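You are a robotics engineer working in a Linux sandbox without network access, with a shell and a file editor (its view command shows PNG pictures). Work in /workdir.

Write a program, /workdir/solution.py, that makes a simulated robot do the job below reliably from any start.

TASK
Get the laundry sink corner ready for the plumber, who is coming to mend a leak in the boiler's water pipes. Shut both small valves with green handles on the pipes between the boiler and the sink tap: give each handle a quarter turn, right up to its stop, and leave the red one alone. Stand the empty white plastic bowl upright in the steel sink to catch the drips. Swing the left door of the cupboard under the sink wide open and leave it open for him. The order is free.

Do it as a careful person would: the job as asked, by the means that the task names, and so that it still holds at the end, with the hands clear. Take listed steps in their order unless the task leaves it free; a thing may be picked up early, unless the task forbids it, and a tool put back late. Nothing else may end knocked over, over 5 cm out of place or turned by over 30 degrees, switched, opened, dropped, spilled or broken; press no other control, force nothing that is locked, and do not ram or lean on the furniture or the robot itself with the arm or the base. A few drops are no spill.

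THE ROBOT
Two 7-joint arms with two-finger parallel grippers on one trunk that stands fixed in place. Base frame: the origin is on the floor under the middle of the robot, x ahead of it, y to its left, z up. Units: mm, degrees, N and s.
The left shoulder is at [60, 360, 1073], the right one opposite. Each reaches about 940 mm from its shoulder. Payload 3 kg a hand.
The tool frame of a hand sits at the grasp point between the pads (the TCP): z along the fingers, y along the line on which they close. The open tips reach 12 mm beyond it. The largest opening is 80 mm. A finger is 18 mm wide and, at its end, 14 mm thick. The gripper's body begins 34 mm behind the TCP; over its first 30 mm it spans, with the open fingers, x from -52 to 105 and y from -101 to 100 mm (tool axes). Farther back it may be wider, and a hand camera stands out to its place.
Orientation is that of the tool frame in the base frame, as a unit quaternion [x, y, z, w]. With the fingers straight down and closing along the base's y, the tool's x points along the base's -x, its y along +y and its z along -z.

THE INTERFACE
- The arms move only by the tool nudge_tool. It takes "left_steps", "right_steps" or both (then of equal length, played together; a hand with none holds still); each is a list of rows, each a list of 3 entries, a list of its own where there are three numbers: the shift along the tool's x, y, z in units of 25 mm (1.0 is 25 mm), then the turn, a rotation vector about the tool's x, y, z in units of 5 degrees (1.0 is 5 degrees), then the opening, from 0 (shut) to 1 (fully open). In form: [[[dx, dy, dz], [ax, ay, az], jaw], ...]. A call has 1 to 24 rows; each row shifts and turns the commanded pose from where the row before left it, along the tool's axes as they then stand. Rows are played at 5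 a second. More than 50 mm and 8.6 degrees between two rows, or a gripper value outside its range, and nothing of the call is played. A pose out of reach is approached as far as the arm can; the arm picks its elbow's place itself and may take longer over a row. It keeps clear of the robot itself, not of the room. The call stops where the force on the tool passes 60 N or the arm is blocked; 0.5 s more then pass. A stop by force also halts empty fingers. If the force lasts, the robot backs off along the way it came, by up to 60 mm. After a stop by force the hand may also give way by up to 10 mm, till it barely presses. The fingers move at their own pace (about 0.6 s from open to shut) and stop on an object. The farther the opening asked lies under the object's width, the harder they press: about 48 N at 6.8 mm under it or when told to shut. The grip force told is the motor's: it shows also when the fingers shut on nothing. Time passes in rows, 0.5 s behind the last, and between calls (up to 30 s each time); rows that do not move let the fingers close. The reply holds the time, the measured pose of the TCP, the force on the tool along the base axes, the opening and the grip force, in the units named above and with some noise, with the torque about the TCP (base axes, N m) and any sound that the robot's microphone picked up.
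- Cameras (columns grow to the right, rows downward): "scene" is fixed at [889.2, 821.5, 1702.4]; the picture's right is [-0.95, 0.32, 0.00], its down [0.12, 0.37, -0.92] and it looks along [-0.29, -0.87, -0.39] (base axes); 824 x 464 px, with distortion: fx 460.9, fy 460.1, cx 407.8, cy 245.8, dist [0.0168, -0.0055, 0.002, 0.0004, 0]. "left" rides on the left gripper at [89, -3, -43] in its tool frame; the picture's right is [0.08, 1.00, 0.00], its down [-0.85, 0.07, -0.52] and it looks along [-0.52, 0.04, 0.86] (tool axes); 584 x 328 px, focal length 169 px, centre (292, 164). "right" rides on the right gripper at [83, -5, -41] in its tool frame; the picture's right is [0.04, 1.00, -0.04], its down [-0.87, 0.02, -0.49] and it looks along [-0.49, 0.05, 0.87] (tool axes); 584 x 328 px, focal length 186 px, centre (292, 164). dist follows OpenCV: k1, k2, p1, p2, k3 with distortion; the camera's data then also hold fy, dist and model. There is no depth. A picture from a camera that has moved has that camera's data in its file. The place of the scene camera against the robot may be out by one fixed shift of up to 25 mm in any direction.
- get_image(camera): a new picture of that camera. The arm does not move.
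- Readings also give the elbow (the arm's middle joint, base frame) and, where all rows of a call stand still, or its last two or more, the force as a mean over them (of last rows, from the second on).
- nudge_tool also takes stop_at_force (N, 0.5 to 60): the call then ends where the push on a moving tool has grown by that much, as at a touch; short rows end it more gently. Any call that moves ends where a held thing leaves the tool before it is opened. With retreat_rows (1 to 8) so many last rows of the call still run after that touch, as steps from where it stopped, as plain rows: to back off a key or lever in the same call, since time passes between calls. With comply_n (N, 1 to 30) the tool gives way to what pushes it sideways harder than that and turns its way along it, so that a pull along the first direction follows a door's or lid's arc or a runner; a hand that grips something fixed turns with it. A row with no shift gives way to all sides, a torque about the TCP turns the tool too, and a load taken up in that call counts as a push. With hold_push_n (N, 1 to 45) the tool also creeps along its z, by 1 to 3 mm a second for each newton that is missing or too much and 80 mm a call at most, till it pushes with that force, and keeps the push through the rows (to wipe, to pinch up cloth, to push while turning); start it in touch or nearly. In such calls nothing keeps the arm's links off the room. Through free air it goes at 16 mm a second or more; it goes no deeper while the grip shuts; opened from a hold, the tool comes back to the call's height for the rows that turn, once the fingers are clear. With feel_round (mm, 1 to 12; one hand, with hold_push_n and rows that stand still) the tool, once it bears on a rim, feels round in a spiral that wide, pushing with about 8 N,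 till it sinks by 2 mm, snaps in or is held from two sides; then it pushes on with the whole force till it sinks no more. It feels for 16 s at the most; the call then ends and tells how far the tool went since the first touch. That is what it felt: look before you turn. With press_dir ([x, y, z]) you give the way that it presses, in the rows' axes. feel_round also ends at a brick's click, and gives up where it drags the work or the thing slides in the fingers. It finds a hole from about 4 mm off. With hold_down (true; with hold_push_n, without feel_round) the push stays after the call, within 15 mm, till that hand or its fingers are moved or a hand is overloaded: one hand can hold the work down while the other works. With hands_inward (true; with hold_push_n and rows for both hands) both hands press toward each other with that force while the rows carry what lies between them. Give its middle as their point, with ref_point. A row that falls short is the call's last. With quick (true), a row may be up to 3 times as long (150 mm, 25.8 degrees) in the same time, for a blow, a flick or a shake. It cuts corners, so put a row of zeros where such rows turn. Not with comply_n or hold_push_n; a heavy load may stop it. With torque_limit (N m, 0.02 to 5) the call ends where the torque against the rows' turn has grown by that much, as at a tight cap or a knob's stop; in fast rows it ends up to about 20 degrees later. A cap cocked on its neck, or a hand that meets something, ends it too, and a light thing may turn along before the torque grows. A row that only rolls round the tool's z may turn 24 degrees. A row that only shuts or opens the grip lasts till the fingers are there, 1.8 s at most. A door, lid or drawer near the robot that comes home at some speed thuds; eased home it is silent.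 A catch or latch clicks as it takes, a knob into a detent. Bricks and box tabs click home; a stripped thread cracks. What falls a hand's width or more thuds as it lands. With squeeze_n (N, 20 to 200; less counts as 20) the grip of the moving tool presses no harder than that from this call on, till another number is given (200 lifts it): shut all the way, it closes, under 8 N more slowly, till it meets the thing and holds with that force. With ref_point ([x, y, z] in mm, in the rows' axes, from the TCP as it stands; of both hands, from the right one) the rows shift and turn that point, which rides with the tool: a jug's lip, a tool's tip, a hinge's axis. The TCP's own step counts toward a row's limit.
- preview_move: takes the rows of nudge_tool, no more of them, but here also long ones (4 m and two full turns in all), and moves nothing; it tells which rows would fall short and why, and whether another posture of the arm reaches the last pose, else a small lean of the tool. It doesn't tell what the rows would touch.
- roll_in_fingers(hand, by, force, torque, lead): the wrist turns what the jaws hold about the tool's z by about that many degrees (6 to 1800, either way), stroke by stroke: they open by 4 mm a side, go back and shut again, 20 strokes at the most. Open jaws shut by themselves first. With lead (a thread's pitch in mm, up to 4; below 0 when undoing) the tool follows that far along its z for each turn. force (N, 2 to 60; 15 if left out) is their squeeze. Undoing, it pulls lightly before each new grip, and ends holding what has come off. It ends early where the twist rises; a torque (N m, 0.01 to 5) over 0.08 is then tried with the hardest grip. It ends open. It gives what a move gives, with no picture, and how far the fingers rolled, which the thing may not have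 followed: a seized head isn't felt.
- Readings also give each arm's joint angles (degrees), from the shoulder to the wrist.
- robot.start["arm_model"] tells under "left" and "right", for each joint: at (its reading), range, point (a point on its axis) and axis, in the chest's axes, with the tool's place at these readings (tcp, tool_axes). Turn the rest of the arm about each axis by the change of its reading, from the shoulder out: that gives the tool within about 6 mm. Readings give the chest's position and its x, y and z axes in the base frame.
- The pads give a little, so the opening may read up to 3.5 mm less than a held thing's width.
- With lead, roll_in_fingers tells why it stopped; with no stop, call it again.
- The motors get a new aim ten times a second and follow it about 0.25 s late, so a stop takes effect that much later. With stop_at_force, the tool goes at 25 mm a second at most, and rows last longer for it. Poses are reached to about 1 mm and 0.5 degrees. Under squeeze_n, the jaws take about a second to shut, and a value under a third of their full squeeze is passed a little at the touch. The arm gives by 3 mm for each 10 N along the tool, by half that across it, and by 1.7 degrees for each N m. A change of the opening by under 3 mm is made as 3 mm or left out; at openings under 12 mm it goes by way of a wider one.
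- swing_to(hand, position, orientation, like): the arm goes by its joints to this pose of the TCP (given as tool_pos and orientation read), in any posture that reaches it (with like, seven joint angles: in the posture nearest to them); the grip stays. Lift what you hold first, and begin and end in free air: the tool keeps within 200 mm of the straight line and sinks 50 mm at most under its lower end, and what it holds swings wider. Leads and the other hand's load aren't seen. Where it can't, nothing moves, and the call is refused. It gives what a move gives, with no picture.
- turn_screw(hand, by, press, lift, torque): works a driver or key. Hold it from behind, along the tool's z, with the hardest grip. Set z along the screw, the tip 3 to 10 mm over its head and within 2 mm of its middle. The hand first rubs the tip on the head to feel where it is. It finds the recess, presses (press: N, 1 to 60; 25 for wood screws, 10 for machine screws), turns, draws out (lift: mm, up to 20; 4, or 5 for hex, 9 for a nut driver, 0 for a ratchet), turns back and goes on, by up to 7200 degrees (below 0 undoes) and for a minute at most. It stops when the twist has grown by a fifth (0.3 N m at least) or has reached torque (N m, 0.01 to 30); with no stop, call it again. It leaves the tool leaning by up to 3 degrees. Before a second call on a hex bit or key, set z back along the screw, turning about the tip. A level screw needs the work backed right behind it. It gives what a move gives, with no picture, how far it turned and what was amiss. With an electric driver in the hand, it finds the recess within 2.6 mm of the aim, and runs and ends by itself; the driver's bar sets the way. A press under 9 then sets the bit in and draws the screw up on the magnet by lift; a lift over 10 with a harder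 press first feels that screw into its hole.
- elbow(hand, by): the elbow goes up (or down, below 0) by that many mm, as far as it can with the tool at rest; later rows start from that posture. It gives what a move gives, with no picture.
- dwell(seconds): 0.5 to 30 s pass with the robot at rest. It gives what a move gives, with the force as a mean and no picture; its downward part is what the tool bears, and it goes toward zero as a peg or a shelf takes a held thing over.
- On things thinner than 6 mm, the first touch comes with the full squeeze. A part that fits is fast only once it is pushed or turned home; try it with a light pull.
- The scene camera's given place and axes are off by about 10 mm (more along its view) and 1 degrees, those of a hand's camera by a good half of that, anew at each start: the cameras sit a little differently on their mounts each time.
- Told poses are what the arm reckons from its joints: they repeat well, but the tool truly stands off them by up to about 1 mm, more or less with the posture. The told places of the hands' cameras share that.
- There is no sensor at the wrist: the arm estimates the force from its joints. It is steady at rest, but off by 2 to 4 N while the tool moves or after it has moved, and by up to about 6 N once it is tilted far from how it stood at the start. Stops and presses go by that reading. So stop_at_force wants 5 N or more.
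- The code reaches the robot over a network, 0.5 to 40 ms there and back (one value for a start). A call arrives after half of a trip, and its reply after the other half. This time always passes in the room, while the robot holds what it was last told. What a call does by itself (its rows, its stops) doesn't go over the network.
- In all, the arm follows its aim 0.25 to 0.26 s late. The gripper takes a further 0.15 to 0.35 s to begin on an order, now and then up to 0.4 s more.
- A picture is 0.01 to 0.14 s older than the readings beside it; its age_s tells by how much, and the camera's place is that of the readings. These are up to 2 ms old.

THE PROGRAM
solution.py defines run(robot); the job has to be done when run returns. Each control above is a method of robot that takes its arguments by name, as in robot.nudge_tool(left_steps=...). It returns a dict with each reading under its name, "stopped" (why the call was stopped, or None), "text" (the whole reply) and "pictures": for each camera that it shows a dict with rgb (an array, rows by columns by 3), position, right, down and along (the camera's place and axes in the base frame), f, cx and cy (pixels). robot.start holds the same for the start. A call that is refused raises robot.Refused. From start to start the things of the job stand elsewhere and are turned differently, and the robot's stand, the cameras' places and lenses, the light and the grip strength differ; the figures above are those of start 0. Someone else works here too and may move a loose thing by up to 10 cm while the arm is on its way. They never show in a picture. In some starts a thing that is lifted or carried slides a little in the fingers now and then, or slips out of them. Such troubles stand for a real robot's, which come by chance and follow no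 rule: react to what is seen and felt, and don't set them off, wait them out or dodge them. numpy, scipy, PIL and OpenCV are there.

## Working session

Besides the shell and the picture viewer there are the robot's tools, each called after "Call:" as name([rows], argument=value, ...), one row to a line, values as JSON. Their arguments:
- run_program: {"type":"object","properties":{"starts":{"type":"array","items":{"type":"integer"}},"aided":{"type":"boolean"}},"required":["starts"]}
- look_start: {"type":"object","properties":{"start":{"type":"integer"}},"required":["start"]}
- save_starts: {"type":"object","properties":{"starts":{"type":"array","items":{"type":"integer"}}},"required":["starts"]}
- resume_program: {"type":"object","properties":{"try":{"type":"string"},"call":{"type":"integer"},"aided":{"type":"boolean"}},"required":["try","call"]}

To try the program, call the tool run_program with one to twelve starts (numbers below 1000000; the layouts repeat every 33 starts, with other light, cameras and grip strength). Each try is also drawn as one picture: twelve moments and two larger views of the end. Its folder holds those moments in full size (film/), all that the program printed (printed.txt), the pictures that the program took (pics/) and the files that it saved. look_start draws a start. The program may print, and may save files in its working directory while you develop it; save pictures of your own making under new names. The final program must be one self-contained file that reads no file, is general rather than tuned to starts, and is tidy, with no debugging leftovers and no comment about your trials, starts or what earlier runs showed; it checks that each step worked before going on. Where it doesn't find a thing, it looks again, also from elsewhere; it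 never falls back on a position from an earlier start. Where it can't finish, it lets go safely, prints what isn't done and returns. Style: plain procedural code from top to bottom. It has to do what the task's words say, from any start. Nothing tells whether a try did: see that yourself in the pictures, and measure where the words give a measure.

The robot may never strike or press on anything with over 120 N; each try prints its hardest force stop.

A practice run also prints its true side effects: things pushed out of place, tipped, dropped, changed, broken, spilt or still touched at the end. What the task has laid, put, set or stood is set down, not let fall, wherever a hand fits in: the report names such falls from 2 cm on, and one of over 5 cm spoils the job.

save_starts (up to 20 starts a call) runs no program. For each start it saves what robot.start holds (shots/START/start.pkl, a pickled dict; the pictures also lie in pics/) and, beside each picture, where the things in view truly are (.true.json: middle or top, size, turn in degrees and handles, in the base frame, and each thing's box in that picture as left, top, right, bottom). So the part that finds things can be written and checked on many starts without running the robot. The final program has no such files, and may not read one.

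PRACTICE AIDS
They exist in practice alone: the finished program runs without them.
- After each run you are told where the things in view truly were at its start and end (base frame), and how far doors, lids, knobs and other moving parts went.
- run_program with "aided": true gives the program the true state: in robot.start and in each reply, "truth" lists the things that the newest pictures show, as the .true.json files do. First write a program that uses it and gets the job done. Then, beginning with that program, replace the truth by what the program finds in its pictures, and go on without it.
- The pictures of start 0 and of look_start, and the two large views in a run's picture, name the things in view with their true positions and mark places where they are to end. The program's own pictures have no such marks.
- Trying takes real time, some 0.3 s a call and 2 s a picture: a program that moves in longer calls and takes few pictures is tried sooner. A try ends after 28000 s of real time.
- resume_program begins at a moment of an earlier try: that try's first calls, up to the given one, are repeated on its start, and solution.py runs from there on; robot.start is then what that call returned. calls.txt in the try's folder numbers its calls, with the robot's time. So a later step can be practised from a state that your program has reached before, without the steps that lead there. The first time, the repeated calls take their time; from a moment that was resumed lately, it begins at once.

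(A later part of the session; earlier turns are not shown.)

Call:
run_program(starts=[33019,33021,33022,33023,33025,33027,33029,33030,33032,66024,66003,66031])

```text
start 33019: the program ran to its end; ended at 167 s after 108 calls; force stops 0; side effects: none; picture: runs/031_start33019/film.png
truly, at the start (base frame, mm): green filling valve middle [620.0, -690.0, 1355.0], turned to 90.0 degrees (shut 0.0, open 90.0); boiler cold inlet valve middle [568.0, -729.0, 1391.0], turned to 90.0 degrees (shut 0.0, open 90.0); white plastic bowl middle [770.0, -4.0, 935.0], turned -177.0 degrees; sink top [522.0, -531.0, 739.0], turned 139.0 degrees; left laundry sink door middle [430.0, -262.0, 486.0], turned to 0.0 degrees (shut 0.0, open 105.0)
truly, at the end (base frame, mm): green filling valve middle [620.0, -690.0, 1355.0], turned to -0.0 degrees (shut 0.0, open 90.0); boiler cold inlet valve middle [568.0, -729.0, 1391.0], turned to -0.0 degrees (shut 0.0, open 90.0); white plastic bowl middle [525.0, -527.0, 776.0], turned -178.0 degrees; sink top [522.0, -531.0, 739.0], turned 139.0 degrees; left laundry sink door middle [428.0, -7.0, 486.0], turned to 102.7 degrees (shut 0.0, open 105.0); boiler cord middle [375.0, -829.0, 1310.0]
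truly, parts that move: green filling valve turns from 0 (shut) to 90 (open) degrees: 90 at the start, -0 to 90 on the way, -0 at the end; boiler cold inlet valve turns from 0 (shut) to 90 (open) degrees: 90 at the start, -0 to 90 on the way, -0 at the end; left laundry sink door turns from 0 (shut) to 105 (open) degrees: 0 at the start, 0 to 102.7 on the way, 102.7 at the end; heating flow valve turns from 0 (shut) to 90 (open) degrees: 90 at the start, 90 to 90 on the way, 90 at the end; swan neck spout turns from -40 (shut) to 40 (open) degrees: 0 at the start, 0 to 0 on the way, 0 at the end; wall soap dispenser lid turns from 0 (shut) to 70 (open) degrees: -0 at the start, -0 to -0 on the way, -0 at the end; hot tap turns from 0 (shut) to 80 (open) degrees: 0 at the start, 0 to 0 on the way, 0 at the end; soap dispenser button slides from 0 (shut) to 10 (open) mm: -0 at the start, -0 to -0 on the way, -0 at the end

start 33021: the program ran to its end; ended at 195 s after 127 calls; force stops 0; side effects: none; picture: runs/031_start33021/film.png
truly, at the start (base frame, mm): green filling valve middle [575.0, -723.0, 1366.0], turned to 90.0 degrees (shut 0.0, open 90.0); boiler cold inlet valve middle [520.0, -759.0, 1402.0], turned to 90.0 degrees (shut 0.0, open 90.0); white plastic bowl middle [797.0, -49.0, 944.0], turned 169.0 degrees; sink top [487.0, -557.0, 745.0], turned 135.0 degrees; left laundry sink door middle [412.0, -280.0, 490.0], turned to 0.0 degrees (shut 0.0, open 105.0)
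truly, at the end (base frame, mm): green filling valve middle [575.0, -723.0, 1366.0], turned to -0.0 degrees (shut 0.0, open 90.0); boiler cold inlet valve middle [520.0, -759.0, 1402.0], turned to -0.0 degrees (shut 0.0, open 90.0); white plastic bowl middle [491.0, -565.0, 783.0], turned 162.0 degrees; sink top [487.0, -557.0, 745.0], turned 135.0 degrees; left laundry sink door middle [428.0, -23.0, 490.0], turned to 103.2 degrees (shut 0.0, open 105.0); boiler cord middle [320.0, -847.0, 1320.0]
truly, parts that move: green filling valve turns from 0 (shut) to 90 (open) degrees: 90 at the start, -0 to 90 on the way, -0 at the end; boiler cold inlet valve turns from 0 (shut) to 90 (open) degrees: 90 at the start, -0 to 90 on the way, -0 at the end; left laundry sink door turns from 0 (shut) to 105 (open) degrees: 0 at the start, 0 to 103.2 on the way, 103.2 at the end; heating flow valve turns from 0 (shut) to 90 (open) degrees: 90 at the start, 90 to 90 on the way, 90 at the end; swan neck spout turns from -40 (shut) to 40 (open) degrees: 0 at the start, 0 to 0 on the way, 0 at the end; wall soap dispenser lid turns from 0 (shut) to 70 (open) degrees: -0 at the start, -0 to -0 on the way, -0 at the end; hot tap turns from 0 (shut) to 80 (open) degrees: 0 at the start, 0 to 0 on the way, 0 at the end; soap dispenser button slides from 0 (shut) to 10 (open) mm: -0 at the start, -0 to -0 on the way, -0 at the end

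start 33022: the program ran to its end; ended at 182 s after 114 calls; force stops 0; side effects: none; picture: runs/031_start33022/film.png
truly, at the start (base frame, mm): green filling valve middle [593.0, -676.0, 1367.0], turned to 90.0 degrees (shut 0.0, open 90.0); boiler cold inlet valve middle [540.0, -714.0, 1403.0], turned to 90.0 degrees (shut 0.0, open 90.0); white plastic bowl middle [816.0, 82.0, 946.0], turned -69.0 degrees; sink top [498.0, -514.0, 750.0], turned 138.0 degrees; left laundry sink door middle [411.0, -242.0, 496.0], turned to 0.0 degrees (shut 0.0, open 105.0)
truly, at the end (base frame, mm): green filling valve middle [593.0, -676.0, 1367.0], turned to -0.0 degrees (shut 0.0, open 90.0); boiler cold inlet valve middle [540.0, -714.0, 1403.0], turned to -0.0 degrees (shut 0.0, open 90.0); white plastic bowl middle [503.0, -520.0, 786.0], turned -81.0 degrees; sink top [498.0, -514.0, 750.0], turned 138.0 degrees; left laundry sink door middle [409.0, 9.0, 496.0], turned to 100.1 degrees (shut 0.0, open 105.0); boiler cord middle [345.0, -809.0, 1322.0]
truly, parts that move: green filling valve turns from 0 (shut) to 90 (open) degrees: 90 at the start, -0 to 90 on the way, -0 at the end; boiler cold inlet valve turns from 0 (shut) to 90 (open) degrees: 90 at the start, -0 to 90 on the way, -0 at the end; left laundry sink door turns from 0 (shut) to 105 (open) degrees: 0 at the start, 0 to 100.1 on the way, 100.1 at the end; heating flow valve turns from 0 (shut) to 90 (open) degrees: 90 at the start, 90 to 90 on the way, 90 at the end; swan neck spout turns from -40 (shut) to 40 (open) degrees: 0 at the start, 0 to 0 on the way, 0 at the end; wall soap dispenser lid turns from 0 (shut) to 70 (open) degrees: -0 at the start, -0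 to -0 on the way, -0 at the end; hot tap turns from 0 (shut) to 80 (open) degrees: 0 at the start, 0 to 0 on the way, 0 at the end; soap dispenser button slides from 0 (shut) to 10 (open) mm: -0 at the start, -0 to -0 on the way, -0 at the end

start 33023: the program ran to its end; ended at 166 s after 102 calls; force stops 0; side effects: none; picture: runs/031_start33023/film.png
truly, at the start (base frame, mm): green filling valve middle [691.0, -661.0, 1370.0], turned to 90.0 degrees (shut 0.0, open 90.0); boiler cold inlet valve middle [641.0, -702.0, 1406.0], turned to 90.0 degrees (shut 0.0, open 90.0); white plastic bowl middle [793.0, -113.0, 946.0], turned -36.0 degrees; sink top [586.0, -504.0, 746.0], turned 141.0 degrees; left laundry sink door middle [481.0, -236.0, 490.0], turned to 0.0 degrees (shut 0.0, open 105.0)
truly, at the end (base frame, mm): green filling valve middle [691.0, -661.0, 1370.0], turned to -0.0 degrees (shut 0.0, open 90.0); boiler cold inlet valve middle [641.0, -702.0, 1406.0], turned to -0.0 degrees (shut 0.0, open 90.0); white plastic bowl middle [588.0, -508.0, 785.0], turned -38.0 degrees; sink top [586.0, -504.0, 746.0], turned 141.0 degrees; left laundry sink door middle [465.0, 19.0, 490.0], turned to 100.7 degrees (shut 0.0, open 105.0); boiler cord middle [450.0, -811.0, 1324.0]
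truly, parts that move: green filling valve turns from 0 (shut) to 90 (open) degrees: 90 at the start, -0 to 90 on the way, -0 at the end; boiler cold inlet valve turns from 0 (shut) to 90 (open) degrees: 90 at the start, -0 to 90 on the way, -0 at the end; left laundry sink door turns from 0 (shut) to 105 (open) degrees: 0 at the start, 0 to 100.7 on the way, 100.7 at the end; heating flow valve turns from 0 (shut) to 90 (open) degrees: 90 at the start, 90 to 90 on the way, 90 at the end; swan neck spout turns from -40 (shut) to 40 (open) degrees: 0 at the start, 0 to 0 on the way, 0 at the end; wall soap dispenser lid turns from 0 (shut) to 70 (open) degrees: -0 at the start, -0 to -0 on the way, -0 at the end; hot tap turns from 0 (shut) to 80 (open) degrees: 0 at the start, 0 to 0 on the way, 0 at the end; soap dispenser button slides from 0 (shut) to 10 (open) mm: -0 at the start, -0 to -0 on the way, -0 at the end

start 33025: the program ran to its end; ended at 201 s after 127 calls; force stops 0; side effects: none; picture: runs/031_start33025/film.png
truly, at the start (base frame, mm): green filling valve middle [876.0, -209.0, 1327.0], turned to 90.0 degrees (shut 0.0, open 90.0); boiler cold inlet valve middle [861.0, -271.0, 1362.0], turned to 90.0 degrees (shut 0.0, open 90.0); white plastic bowl middle [523.0, 454.0, 919.0], turned 102.0 degrees; sink top [704.0, -149.0, 727.0], turned 178.0 degrees; left laundry sink door middle [469.0, -2.0, 480.0], turned to 0.0 degrees (shut 0.0, open 105.0)
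truly, at the end (base frame, mm): green filling valve middle [876.0, -209.0, 1327.0], turned to -0.0 degrees (shut 0.0, open 90.0); boiler cold inlet valve middle [861.0, -271.0, 1362.0], turned to -0.0 degrees (shut 0.0, open 90.0); white plastic bowl middle [699.0, -145.0, 764.0], turned 104.0 degrees; sink top [704.0, -149.0, 727.0], turned 178.0 degrees; left laundry sink door middle [316.0, 107.0, 480.0], turned to 72.4 degrees (shut 0.0, open 105.0); laundry light switch middle [134.0, -630.0, 1236.0], turned to 10.0 degrees (shut 0.0, open 10.0); pantry light switch middle [134.0, -630.0, 1157.0], turned to 10.0 degrees (shut 0.0, open 10.0)
truly, parts that move: green filling valve turns from 0 (shut) to 90 (open) degrees: 90 at the start, 0 to 90 on the way, -0 at the end; boiler cold inlet valve turns from 0 (shut) to 90 (open) degrees: 90 at the start, -0 to 90 on the way, -0 at the end; left laundry sink door turns from 0 (shut) to 105 (open) degrees: 0 at the start, 0 to 72.9 on the way, 72.4 at the end; heating flow valve turns from 0 (shut) to 90 (open) degrees: 90 at the start, 90 to 90 on the way, 90 at the end; swan neck spout turns from -40 (shut) to 40 (open) degrees: 0 at the start, 0 to 0 on the way, 0 at the end; wall soap dispenser lid turns from 0 (shut) to 70 (open) degrees: -0 at the start, -0 to -0 on the way, -0 at the end; hot tap turns from 0 (shut) to 80 (open) degrees: 0 at the start, 0 to 0 on the way, 0 at the end; soap dispenser button slides from 0 (shut) to 10 (open) mm: -0 at the start, -0 to -0 on the way, -0 at the end
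The robot's own stand keeps the door from opening past 72 degrees.

start 33027: the program ran to its end; ended at 171 s after 109 calls; force stops 0; side effects: none; picture: runs/031_start33027/film.png
truly, at the start (base frame, mm): green filling valve middle [701.0, -740.0, 1431.0], turned to 90.0 degrees (shut 0.0, open 90.0); boiler cold inlet valve middle [647.0, -781.0, 1468.0], turned to 90.0 degrees (shut 0.0, open 90.0); white plastic bowl middle [845.0, -84.0, 991.0], turned 105.0 degrees; sink top [598.0, -572.0, 784.0], turned 139.0 degrees; left laundry sink door middle [502.0, -290.0, 519.0], turned to 0.0 degrees (shut 0.0, open 105.0); relay power adapter middle [300.0, -972.0, 1281.0], turned 139.0 degrees; boiler plug middle [300.0, -972.0, 1340.0], turned 139.0 degrees; relay adapter cord middle [298.0, -973.0, 1148.0]; boiler cord middle [444.0, -885.0, 1384.0]; laundry light switch middle [-206.0, -588.0, 1333.0], turned to 10.0 degrees (shut 0.0, open 10.0)
truly, at the end (base frame, mm): green filling valve middle [701.0, -740.0, 1431.0], turned to -0.0 degrees (shut 0.0, open 90.0); boiler cold inlet valve middle [647.0, -781.0, 1468.0], turned to -0.0 degrees (shut 0.0, open 90.0); white plastic bowl middle [590.0, -577.0, 824.0], turned 105.0 degrees; sink top [598.0, -572.0, 784.0], turned 139.0 degrees; left laundry sink door middle [494.0, -27.0, 519.0], turned to 100.4 degrees (shut 0.0, open 105.0)
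truly, parts that move: green filling valve turns from 0 (shut) to 90 (open) degrees: 90 at the start, -0 to 90 on the way, -0 at the end; boiler cold inlet valve turns from 0 (shut) to 90 (open) degrees: 90 at the start, -0 to 90 on the way, -0 at the end; left laundry sink door turns from 0 (shut) to 105 (open) degrees: 0 at the start, 0 to 100.4 on the way, 100.4 at the end; laundry light switch turns from 0 (shut) to 10 (open) degrees: 10 at the start, 10 to 10 on the way, 10 at the end; heating flow valve turns from 0 (shut) to 90 (open) degrees: 90 at the start, 90 to 90 on the way, 90 at the end; swan neck spout turns from -40 (shut) to 40 (open) degrees: 0 at the start, 0 to 0 on the way, 0 at the end; wall soap dispenser lid turns from 0 (shut) to 70 (open) degrees: -0 at the start, -0 to -0 on the way, -0 at the end; hot tap turns from 0 (shut) to 80 (open) degrees: 0 at the start, 0 to 0 on the way, 0 at the end

start 33029: the program ran to its end; ended at 164 s after 102 calls; force stops 0; side effects: none; picture: runs/031_start33029/film.png
truly, at the start (base frame, mm): green filling valve middle [900.0, -238.0, 1402.0], turned to 90.0 degrees (shut 0.0, open 90.0); boiler cold inlet valve middle [879.0, -301.0, 1438.0], turned to 90.0 degrees (shut 0.0, open 90.0); white plastic bowl middle [702.0, 450.0, 971.0], turned -25.0 degrees; sink top [724.0, -160.0, 768.0], turned 173.0 degrees; left laundry sink door middle [488.0, 13.0, 507.0], turned to 0.0 degrees (shut 0.0, open 105.0); detergent cap middle [887.0, 484.0, 1212.0], turned -139.0 degrees; bleach cap middle [925.0, 283.0, 1325.0], turned -87.0 degrees; bleach jug middle [925.0, 283.0, 1135.0], turned -87.0 degrees; detergent bottle middle [884.0, 482.0, 1077.0], turned -139.0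 degrees
truly, at the end (base frame, mm): green filling valve middle [900.0, -238.0, 1402.0], turned to -0.0 degrees (shut 0.0, open 90.0); boiler cold inlet valve middle [879.0, -301.0, 1438.0], turned to -0.0 degrees (shut 0.0, open 90.0); white plastic bowl middle [713.0, -153.0, 806.0], turned -51.0 degrees; sink top [724.0, -160.0, 768.0], turned 173.0 degrees; left laundry sink door middle [335.0, 220.0, 507.0], turned to 99.7 degrees (shut 0.0, open 105.0); laundry light switch middle [84.0, -621.0, 1306.0], turned to 10.0 degrees (shut 0.0, open 10.0); pantry light switch middle [84.0, -621.0, 1222.0], turned to 10.0 degrees (shut 0.0, open 10.0)
truly, parts that move: green filling valve turns from 0 (shut) to 90 (open) degrees: 90 at the start, -0 to 90 on the way, -0 at the end; boiler cold inlet valve turns from 0 (shut) to 90 (open) degrees: 90 at the start, -0 to 90 on the way, -0 at the end; left laundry sink door turns from 0 (shut) to 105 (open) degrees: 0 at the start, 0 to 99.7 on the way, 99.7 at the end; heating flow valve turns from 0 (shut) to 90 (open) degrees: 90 at the start, 90 to 90 on the way, 90 at the end; swan neck spout turns from -40 (shut) to 40 (open) degrees: 0 at the start, 0 to 0 on the way, 0 at the end; wall soap dispenser lid turns from 0 (shut) to 70 (open) degrees: -0 at the start, -0 to -0 on the way, -0 at the end; hot tap turns from 0 (shut) to 80 (open) degrees: 0 at the start, 0 to 0 on the way, 0 at the end; soap dispenser button slides from 0 (shut) to 11 (open) mm: -0 at the start, -0 to -0 on the way, -0 at the end

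start 33030: the program ran to its end; ended at 170 s after 108 calls; force stops 0; side effects: none; picture: runs/031_start33030/film.png
truly, at the start (base frame, mm): green filling valve middle [624.0, -666.0, 1384.0], turned to 90.0 degrees (shut 0.0, open 90.0); boiler cold inlet valve middle [571.0, -707.0, 1421.0], turned to 90.0 degrees (shut 0.0, open 90.0); white plastic bowl middle [660.0, -51.0, 953.0], turned -104.0 degrees; sink top [521.0, -504.0, 752.0], turned 139.0 degrees; left laundry sink door middle [423.0, -229.0, 492.0], turned to 0.0 degrees (shut 0.0, open 105.0)
truly, at the end (base frame, mm): green filling valve middle [624.0, -666.0, 1384.0], turned to -0.0 degrees (shut 0.0, open 90.0); boiler cold inlet valve middle [571.0, -707.0, 1421.0], turned to -0.0 degrees (shut 0.0, open 90.0); white plastic bowl middle [530.0, -512.0, 789.0], turned -112.0 degrees; sink top [521.0, -504.0, 752.0], turned 139.0 degrees; left laundry sink door middle [410.0, 26.0, 492.0], turned to 99.3 degrees (shut 0.0, open 105.0); boiler cord middle [375.0, -812.0, 1338.0]
truly, parts that move: green filling valve turns from 0 (shut) to 90 (open) degrees: 90 at the start, -0 to 90 on the way, -0 at the end; boiler cold inlet valve turns from 0 (shut) to 90 (open) degrees: 90 at the start, -0 to 90 on the way, -0 at the end; left laundry sink door turns from 0 (shut) to 105 (open) degrees: 0 at the start, 0 to 99.3 on the way, 99.3 at the end; heating flow valve turns from 0 (shut) to 90 (open) degrees: 90 at the start, 90 to 90 on the way, 90 at the end; swan neck spout turns from -40 (shut) to 40 (open) degrees: 0 at the start, 0 to 0 on the way, 0 at the end; wall soap dispenser lid turns from 0 (shut) to 70 (open) degrees: -0 at the start,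 -0 to -0 on the way, -0 at the end; hot tap turns from 0 (shut) to 80 (open) degrees: 0 at the start, 0 to 0 on the way, 0 at the end; soap dispenser button slides from 0 (shut) to 11 (open) mm: -0 at the start, -0 to -0 on the way, -0 at the end

start 33032: the program ran to its end; ended at 163 s after 101 calls; force stops 0; side effects: none; picture: runs/031_start33032/film.png
truly, at the start (base frame, mm): green filling valve middle [619.0, -758.0, 1426.0], turned to 90.0 degrees (shut 0.0, open 90.0); boiler cold inlet valve middle [563.0, -798.0, 1464.0], turned to 90.0 degrees (shut 0.0, open 90.0); white plastic bowl middle [750.0, -111.0, 988.0], turned -106.0 degrees; sink top [520.0, -589.0, 781.0], turned 137.0 degrees; left laundry sink door middle [429.0, -306.0, 516.0], turned to 0.0 degrees (shut 0.0, open 105.0)
truly, at the end (base frame, mm): green filling valve middle [619.0, -758.0, 1426.0], turned to -0.0 degrees (shut 0.0, open 90.0); boiler cold inlet valve middle [563.0, -798.0, 1464.0], turned to -0.0 degrees (shut 0.0, open 90.0); white plastic bowl middle [512.0, -592.0, 821.0], turned -101.0 degrees; sink top [520.0, -589.0, 781.0], turned 137.0 degrees; left laundry sink door middle [433.0, -39.0, 516.0], turned to 102.6 degrees (shut 0.0, open 105.0)
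truly, parts that move: green filling valve turns from 0 (shut) to 90 (open) degrees: 90 at the start, -0 to 90 on the way, -0 at the end; boiler cold inlet valve turns from 0 (shut) to 90 (open) degrees: 90 at the start, -0 to 90 on the way, -0 at the end; left laundry sink door turns from 0 (shut) to 105 (open) degrees: 0 at the start, 0 to 102.6 on the way, 102.6 at the end; heating flow valve turns from 0 (shut) to 90 (open) degrees: 90 at the start, 90 to 90 on the way, 90 at the end; swan neck spout turns from -40 (shut) to 40 (open) degrees: 0 at the start, 0 to 0 on the way, 0 at the end; wall soap dispenser lid turns from 0 (shut) to 70 (open) degrees: -0 at the start, -0 to -0 on the way, -0 at the end; hot tap turns from 0 (shut) to 80 (open) degrees: 0 at the start, 0 to 0 on the way, 0 at the end; soap dispenser button slides from 0 (shut) to 11 (open) mm: -0 at the start, -0 to -0 on the way, -0 at the end

start 66024: the program ran to its end; ended at 196 s after 129 calls; force stops 0; side effects: none; picture: runs/031_start66024/film.png
truly, at the start (base frame, mm): green filling valve middle [544.0, -795.0, 1388.0], turned to 90.0 degrees (shut 0.0, open 90.0); boiler cold inlet valve middle [487.0, -829.0, 1425.0], turned to 90.0 degrees (shut 0.0, open 90.0); white plastic bowl middle [863.0, -18.0, 958.0], turned 170.0 degrees; sink top [461.0, -622.0, 756.0], turned 133.0 degrees; left laundry sink door middle [395.0, -338.0, 497.0], turned to 0.0 degrees (shut 0.0, open 105.0)
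truly, at the end (base frame, mm): green filling valve middle [544.0, -795.0, 1388.0], turned to -0.0 degrees (shut 0.0, open 90.0); boiler cold inlet valve middle [487.0, -829.0, 1425.0], turned to -0.0 degrees (shut 0.0, open 90.0); white plastic bowl middle [462.0, -611.0, 795.0], turned 171.0 degrees; sink top [461.0, -622.0, 756.0], turned 133.0 degrees; left laundry sink door middle [411.0, -84.0, 497.0], turned to 98.7 degrees (shut 0.0, open 105.0)
truly, parts that move: green filling valve turns from 0 (shut) to 90 (open) degrees: 90 at the start, -0 to 90 on the way, -0 at the end; boiler cold inlet valve turns from 0 (shut) to 90 (open) degrees: 90 at the start, -0 to 90 on the way, -0 at the end; left laundry sink door turns from 0 (shut) to 105 (open) degrees: 0 at the start, 0 to 98.7 on the way, 98.7 at the end; heating flow valve turns from 0 (shut) to 90 (open) degrees: 90 at the start, 90 to 90 on the way, 90 at the end; swan neck spout turns from -40 (shut) to 40 (open) degrees: 0 at the start, 0 to 0 on the way, 0 at the end; wall soap dispenser lid turns from 0 (shut) to 70 (open) degrees: -0 at the start, -0 to -0 on the way, -0 at the end; hot tap turns from 0 (shut) to 80 (open) degrees: 0 at the start, 0 to 0 on the way, 0 at the end; soap dispenser button slides from 0 (shut) to 11 (open) mm: -0 at the start, -0 to -0 on the way, -0 at the end

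start 66003: the program ran to its end; ended at 174 s after 106 calls; force stops 0; side effects: none; picture: runs/031_start66003/film.png
truly, at the start (base frame, mm): green filling valve middle [625.0, -739.0, 1394.0], turned to 90.0 degrees (shut 0.0, open 90.0); boiler cold inlet valve middle [573.0, -780.0, 1431.0], turned to 90.0 degrees (shut 0.0, open 90.0); white plastic bowl middle [885.0, 98.0, 960.0], turned -46.0 degrees; sink top [519.0, -577.0, 757.0], turned 140.0 degrees; left laundry sink door middle [416.0, -301.0, 496.0], turned to 0.0 degrees (shut 0.0, open 105.0)
truly, at the end (base frame, mm): green filling valve middle [625.0, -739.0, 1394.0], turned to 0.0 degrees (shut 0.0, open 90.0); boiler cold inlet valve middle [573.0, -780.0, 1431.0], turned to -0.0 degrees (shut 0.0, open 90.0); white plastic bowl middle [525.0, -588.0, 795.0], turned -45.0 degrees; sink top [519.0, -577.0, 757.0], turned 140.0 degrees; left laundry sink door middle [401.0, -42.0, 496.0], turned to 100.4 degrees (shut 0.0, open 105.0)
truly, parts that move: green filling valve turns from 0 (shut) to 90 (open) degrees: 90 at the start, 0 to 90 on the way, 0 at the end; boiler cold inlet valve turns from 0 (shut) to 90 (open) degrees: 90 at the start, -0 to 90 on the way, -0 at the end; left laundry sink door turns from 0 (shut) to 105 (open) degrees: 0 at the start, 0 to 100.4 on the way, 100.4 at the end; heating flow valve turns from 0 (shut) to 90 (open) degrees: 90 at the start, 90 to 90 on the way, 90 at the end; swan neck spout turns from -40 (shut) to 40 (open) degrees: 0 at the start, 0 to 0 on the way, 0 at the end; wall soap dispenser lid turns from 0 (shut) to 70 (open) degrees: -0 at the start, -0 to -0 on the way, -0 at the end; hot tap turns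 from 0 (shut) to 80 (open) degrees: 0 at the start, 0 to 0 on the way, 0 at the end; soap dispenser button slides from 0 (shut) to 11 (open) mm: -0 at the start, -0 to -0 on the way, -0 at the end

start 66031: the program ran to its end; ended at 170 s after 110 calls; force stops 0; side effects: none; picture: runs/031_start66031/film.png
truly, at the start (base frame, mm): green filling valve middle [581.0, -636.0, 1253.0], turned to 90.0 degrees (shut 0.0, open 90.0); boiler cold inlet valve middle [533.0, -673.0, 1286.0], turned to 90.0 degrees (shut 0.0, open 90.0); white plastic bowl middle [723.0, -38.0, 865.0], turned -167.0 degrees; sink top [487.0, -490.0, 682.0], turned 140.0 degrees; left laundry sink door middle [397.0, -242.0, 448.0], turned to 0.0 degrees (shut 0.0, open 105.0); boiler control flap middle [470.0, -551.0, 1689.0], turned to 0.0 degrees (shut 0.0, open 150.0)
truly, at the end (base frame, mm): green filling valve middle [581.0, -636.0, 1253.0], turned to -0.0 degrees (shut 0.0, open 90.0); boiler cold inlet valve middle [533.0, -673.0, 1286.0], turned to -0.0 degrees (shut 0.0, open 90.0); white plastic bowl middle [494.0, -494.0, 717.0], turned -172.0 degrees; sink top [487.0, -490.0, 682.0], turned 140.0 degrees; left laundry sink door middle [384.0, -12.0, 448.0], turned to 99.2 degrees (shut 0.0, open 105.0); boiler control flap middle [470.0, -551.0, 1689.0], turned to 0.0 degrees (shut 0.0, open 150.0); boiler cord middle [356.0, -769.0, 1212.0]; heating flow valve middle [654.0, -673.0, 1307.0], turned to 90.0 degrees (shut 0.0, open 90.0)
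truly, parts that move: green filling valve turns from 0 (shut) to 90 (open) degrees: 90 at the start, 0 to 90 on the way, -0 at the end; boiler cold inlet valve turns from 0 (shut) to 90 (open) degrees: 90 at the start, -0 to 90 on the way, -0 at the end; left laundry sink door turns from 0 (shut) to 105 (open) degrees: 0 at the start, 0 to 99.2 on the way, 99.2 at the end; boiler control flap turns from 0 (shut) to 150 (open) degrees: 0 at the start, 0 to 0 on the way, 0 at the end; heating flow valve turns from 0 (shut) to 90 (open) degrees: 90 at the start, 90 to 90 on the way, 90 at the end; swan neck spout turns from -40 (shut) to 40 (open) degrees: 0 at the start, 0 to 0 on the way, 0 at the end; wall soap dispenser lid turns from 0 (shut) to 70 (open) degrees: -0 at the start, -0 to -0 on the way, -0 at the end; hot tap turns from 0 (shut) to 80 (open) degrees: 0 at the start, 0 to 0 on the way, 0 at the end
```

```bash
cd /workdir && cmp solution.py runs/031_start66031/solution.py && echo same && grep -n "#" solution.py | grep -v -- "------" | cut -c1-130 && python3 - <<'EOF'
import cv2,glob,numpy as np
ims=[]
for d in sorted(glob.glob('runs/031_*')):
    im=cv2.imread(d+'/film.png')[620:980]; im=cv2.resize(im,None,fx=0.7,fy=0.7,interpolation=cv2.INTER_AREA); cv2.putText(im,d[-5:],(5,20),0,0.7,(0,0,255),2); ims.append(im)
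cv2.imwrite('/tmp/m.png',np.vstack([np.hstack(ims[i:i+2]) for i in range(0,12,2)]))
EOF
```

```text
same
20:# The make of the furniture, in the corner's frame.
30:# Obstacles as blocks (two corners) and rods (two ends and a radius; below 0 where the cord gives).
31:ROOM_BLOCKS = [((-255, -520, 0), (375, 312, 735)),      # cupboard up to the sink's floor
32:               ((-255, -520, 735), (-162, 312, 895)),   # the four walls of the sink
36:               ((-275, -520, 868), (-200, 312, 895)),   # its front board
37:               ((-288, -78, 660), (-255, -66, 795)),    # handle of the right door
38:               ((-275, 312, 0), (375, 1600, 899)),      # worktop
39:               ((-310, 325, 0), (0, 1600, 850)),        # washing machine, its dial and its door
42:               ((-50, 340, 899), (375, 1600, 1300)),    # bottles and pots
43:               ((245, -520, 895), (600, 1600, 2600)),   # back wall with its taps and pipes
44:               ((-3000, -900, 0), (600, -505, 2600)),   # side wall
45:               ((115, -520, 0), (375, -365, 2600)),     # pillar
46:               ((0, -520, 1080), (115, -440, 2600)),    # sockets
47:               ((-340, -520, 1550), (-240, -400, 2600)),  # can on the side wall
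48:               ((0, -280, 1660), (375, 200, 2600))]     # boiler
61:# Balls round an arm: at a joint, so far along one joint's axis, so far along another's, radius.
74:PAD_TWIST = 14.0  # how far the pads twist on a wing before they press it firmly against its stop
910:        behind = 0 if job["reading"][hand + "_finger_gap"] > 5 else 6  # the handle lies beyond the fingertips
945:        job["door"] -= 2 * np.sign(last - job["door"])  # the fingers landed on the door's edge
```

View /tmp/m.png

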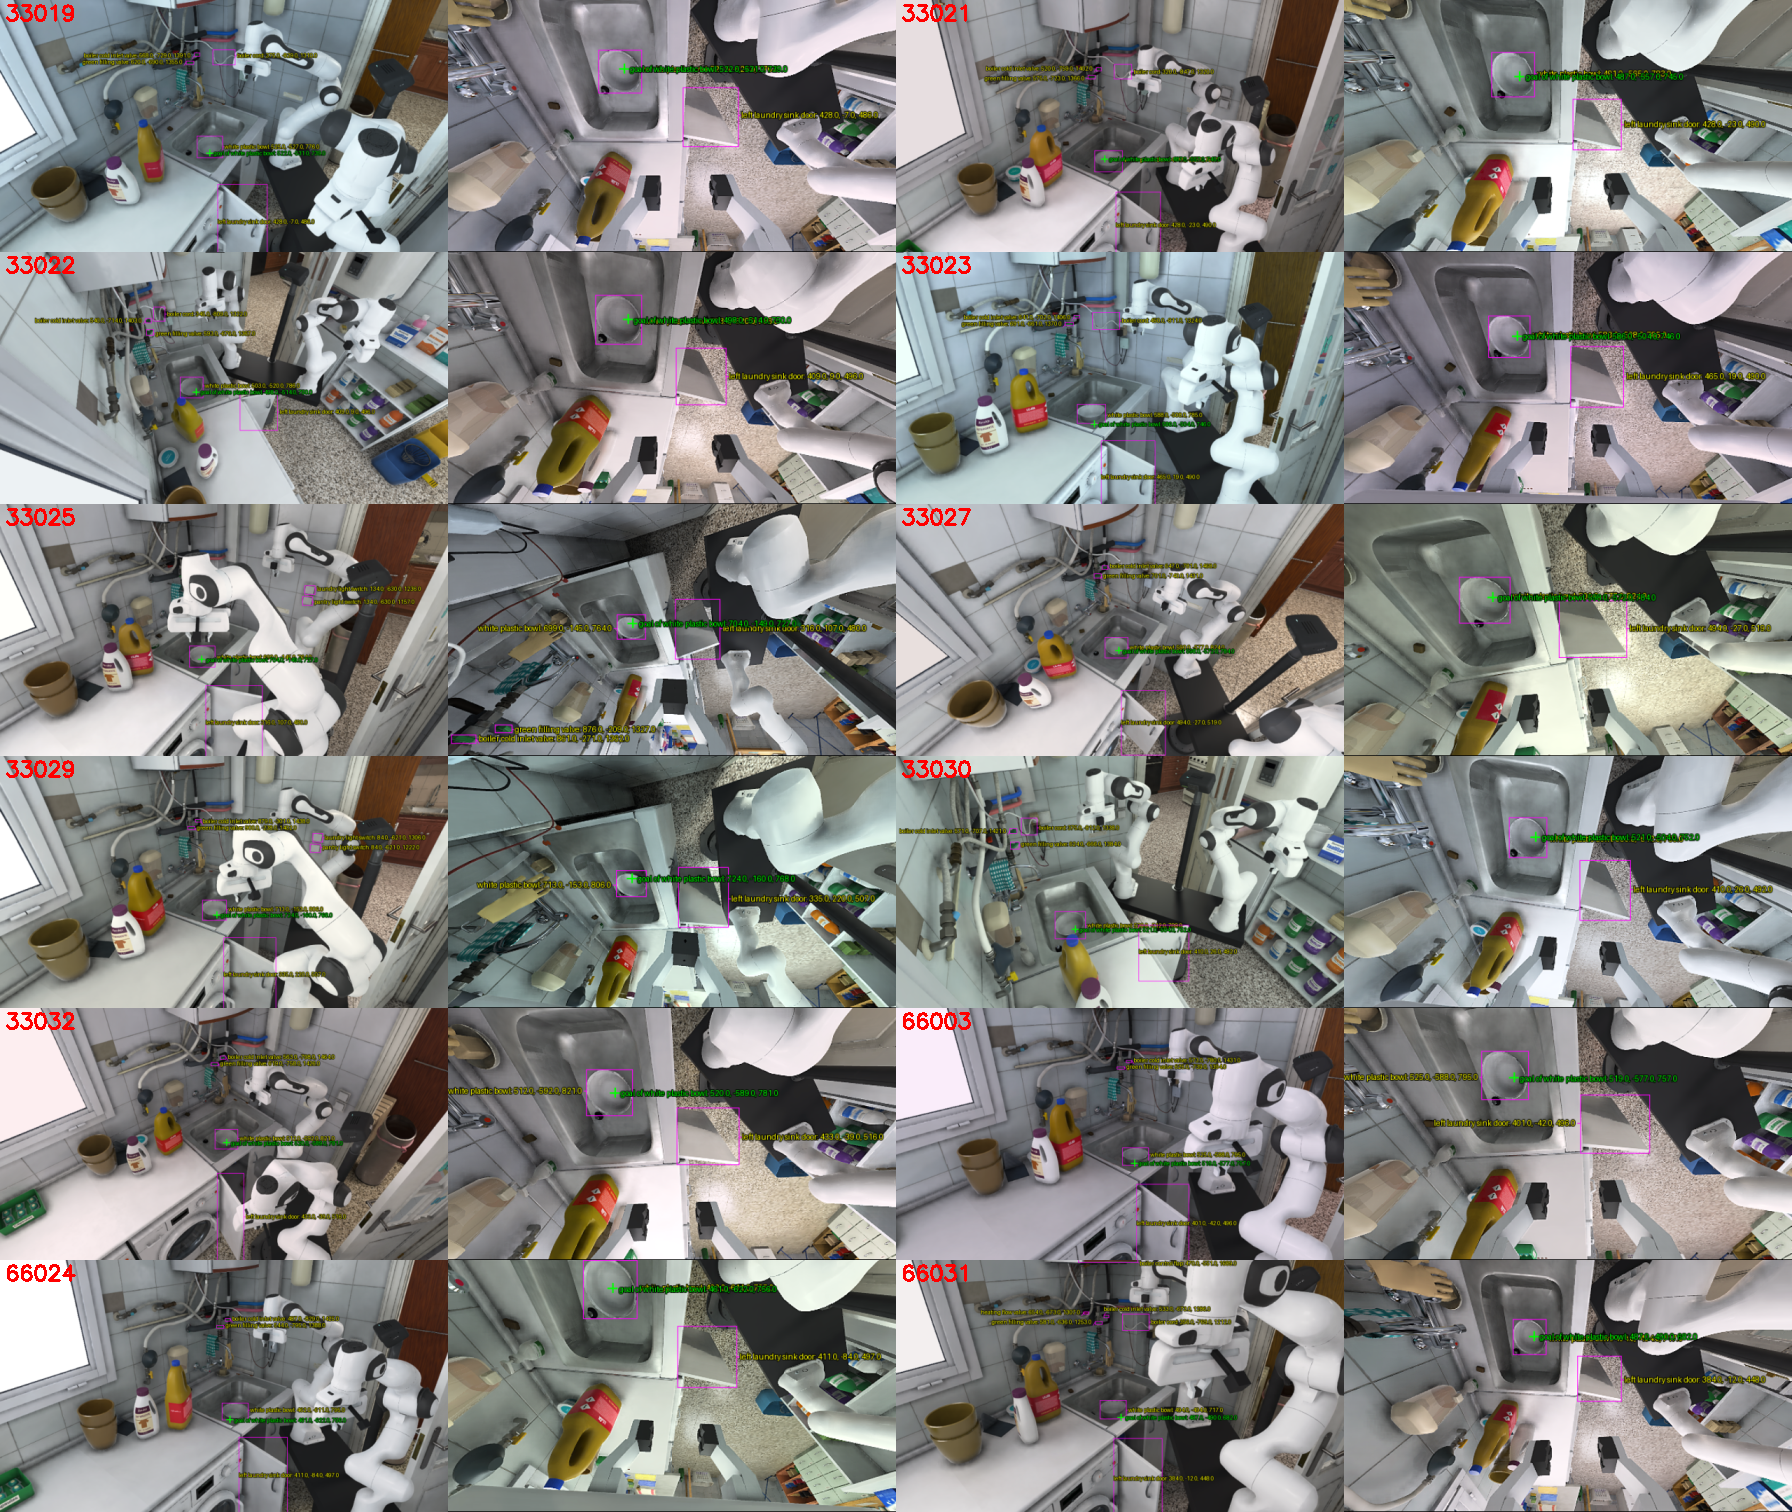

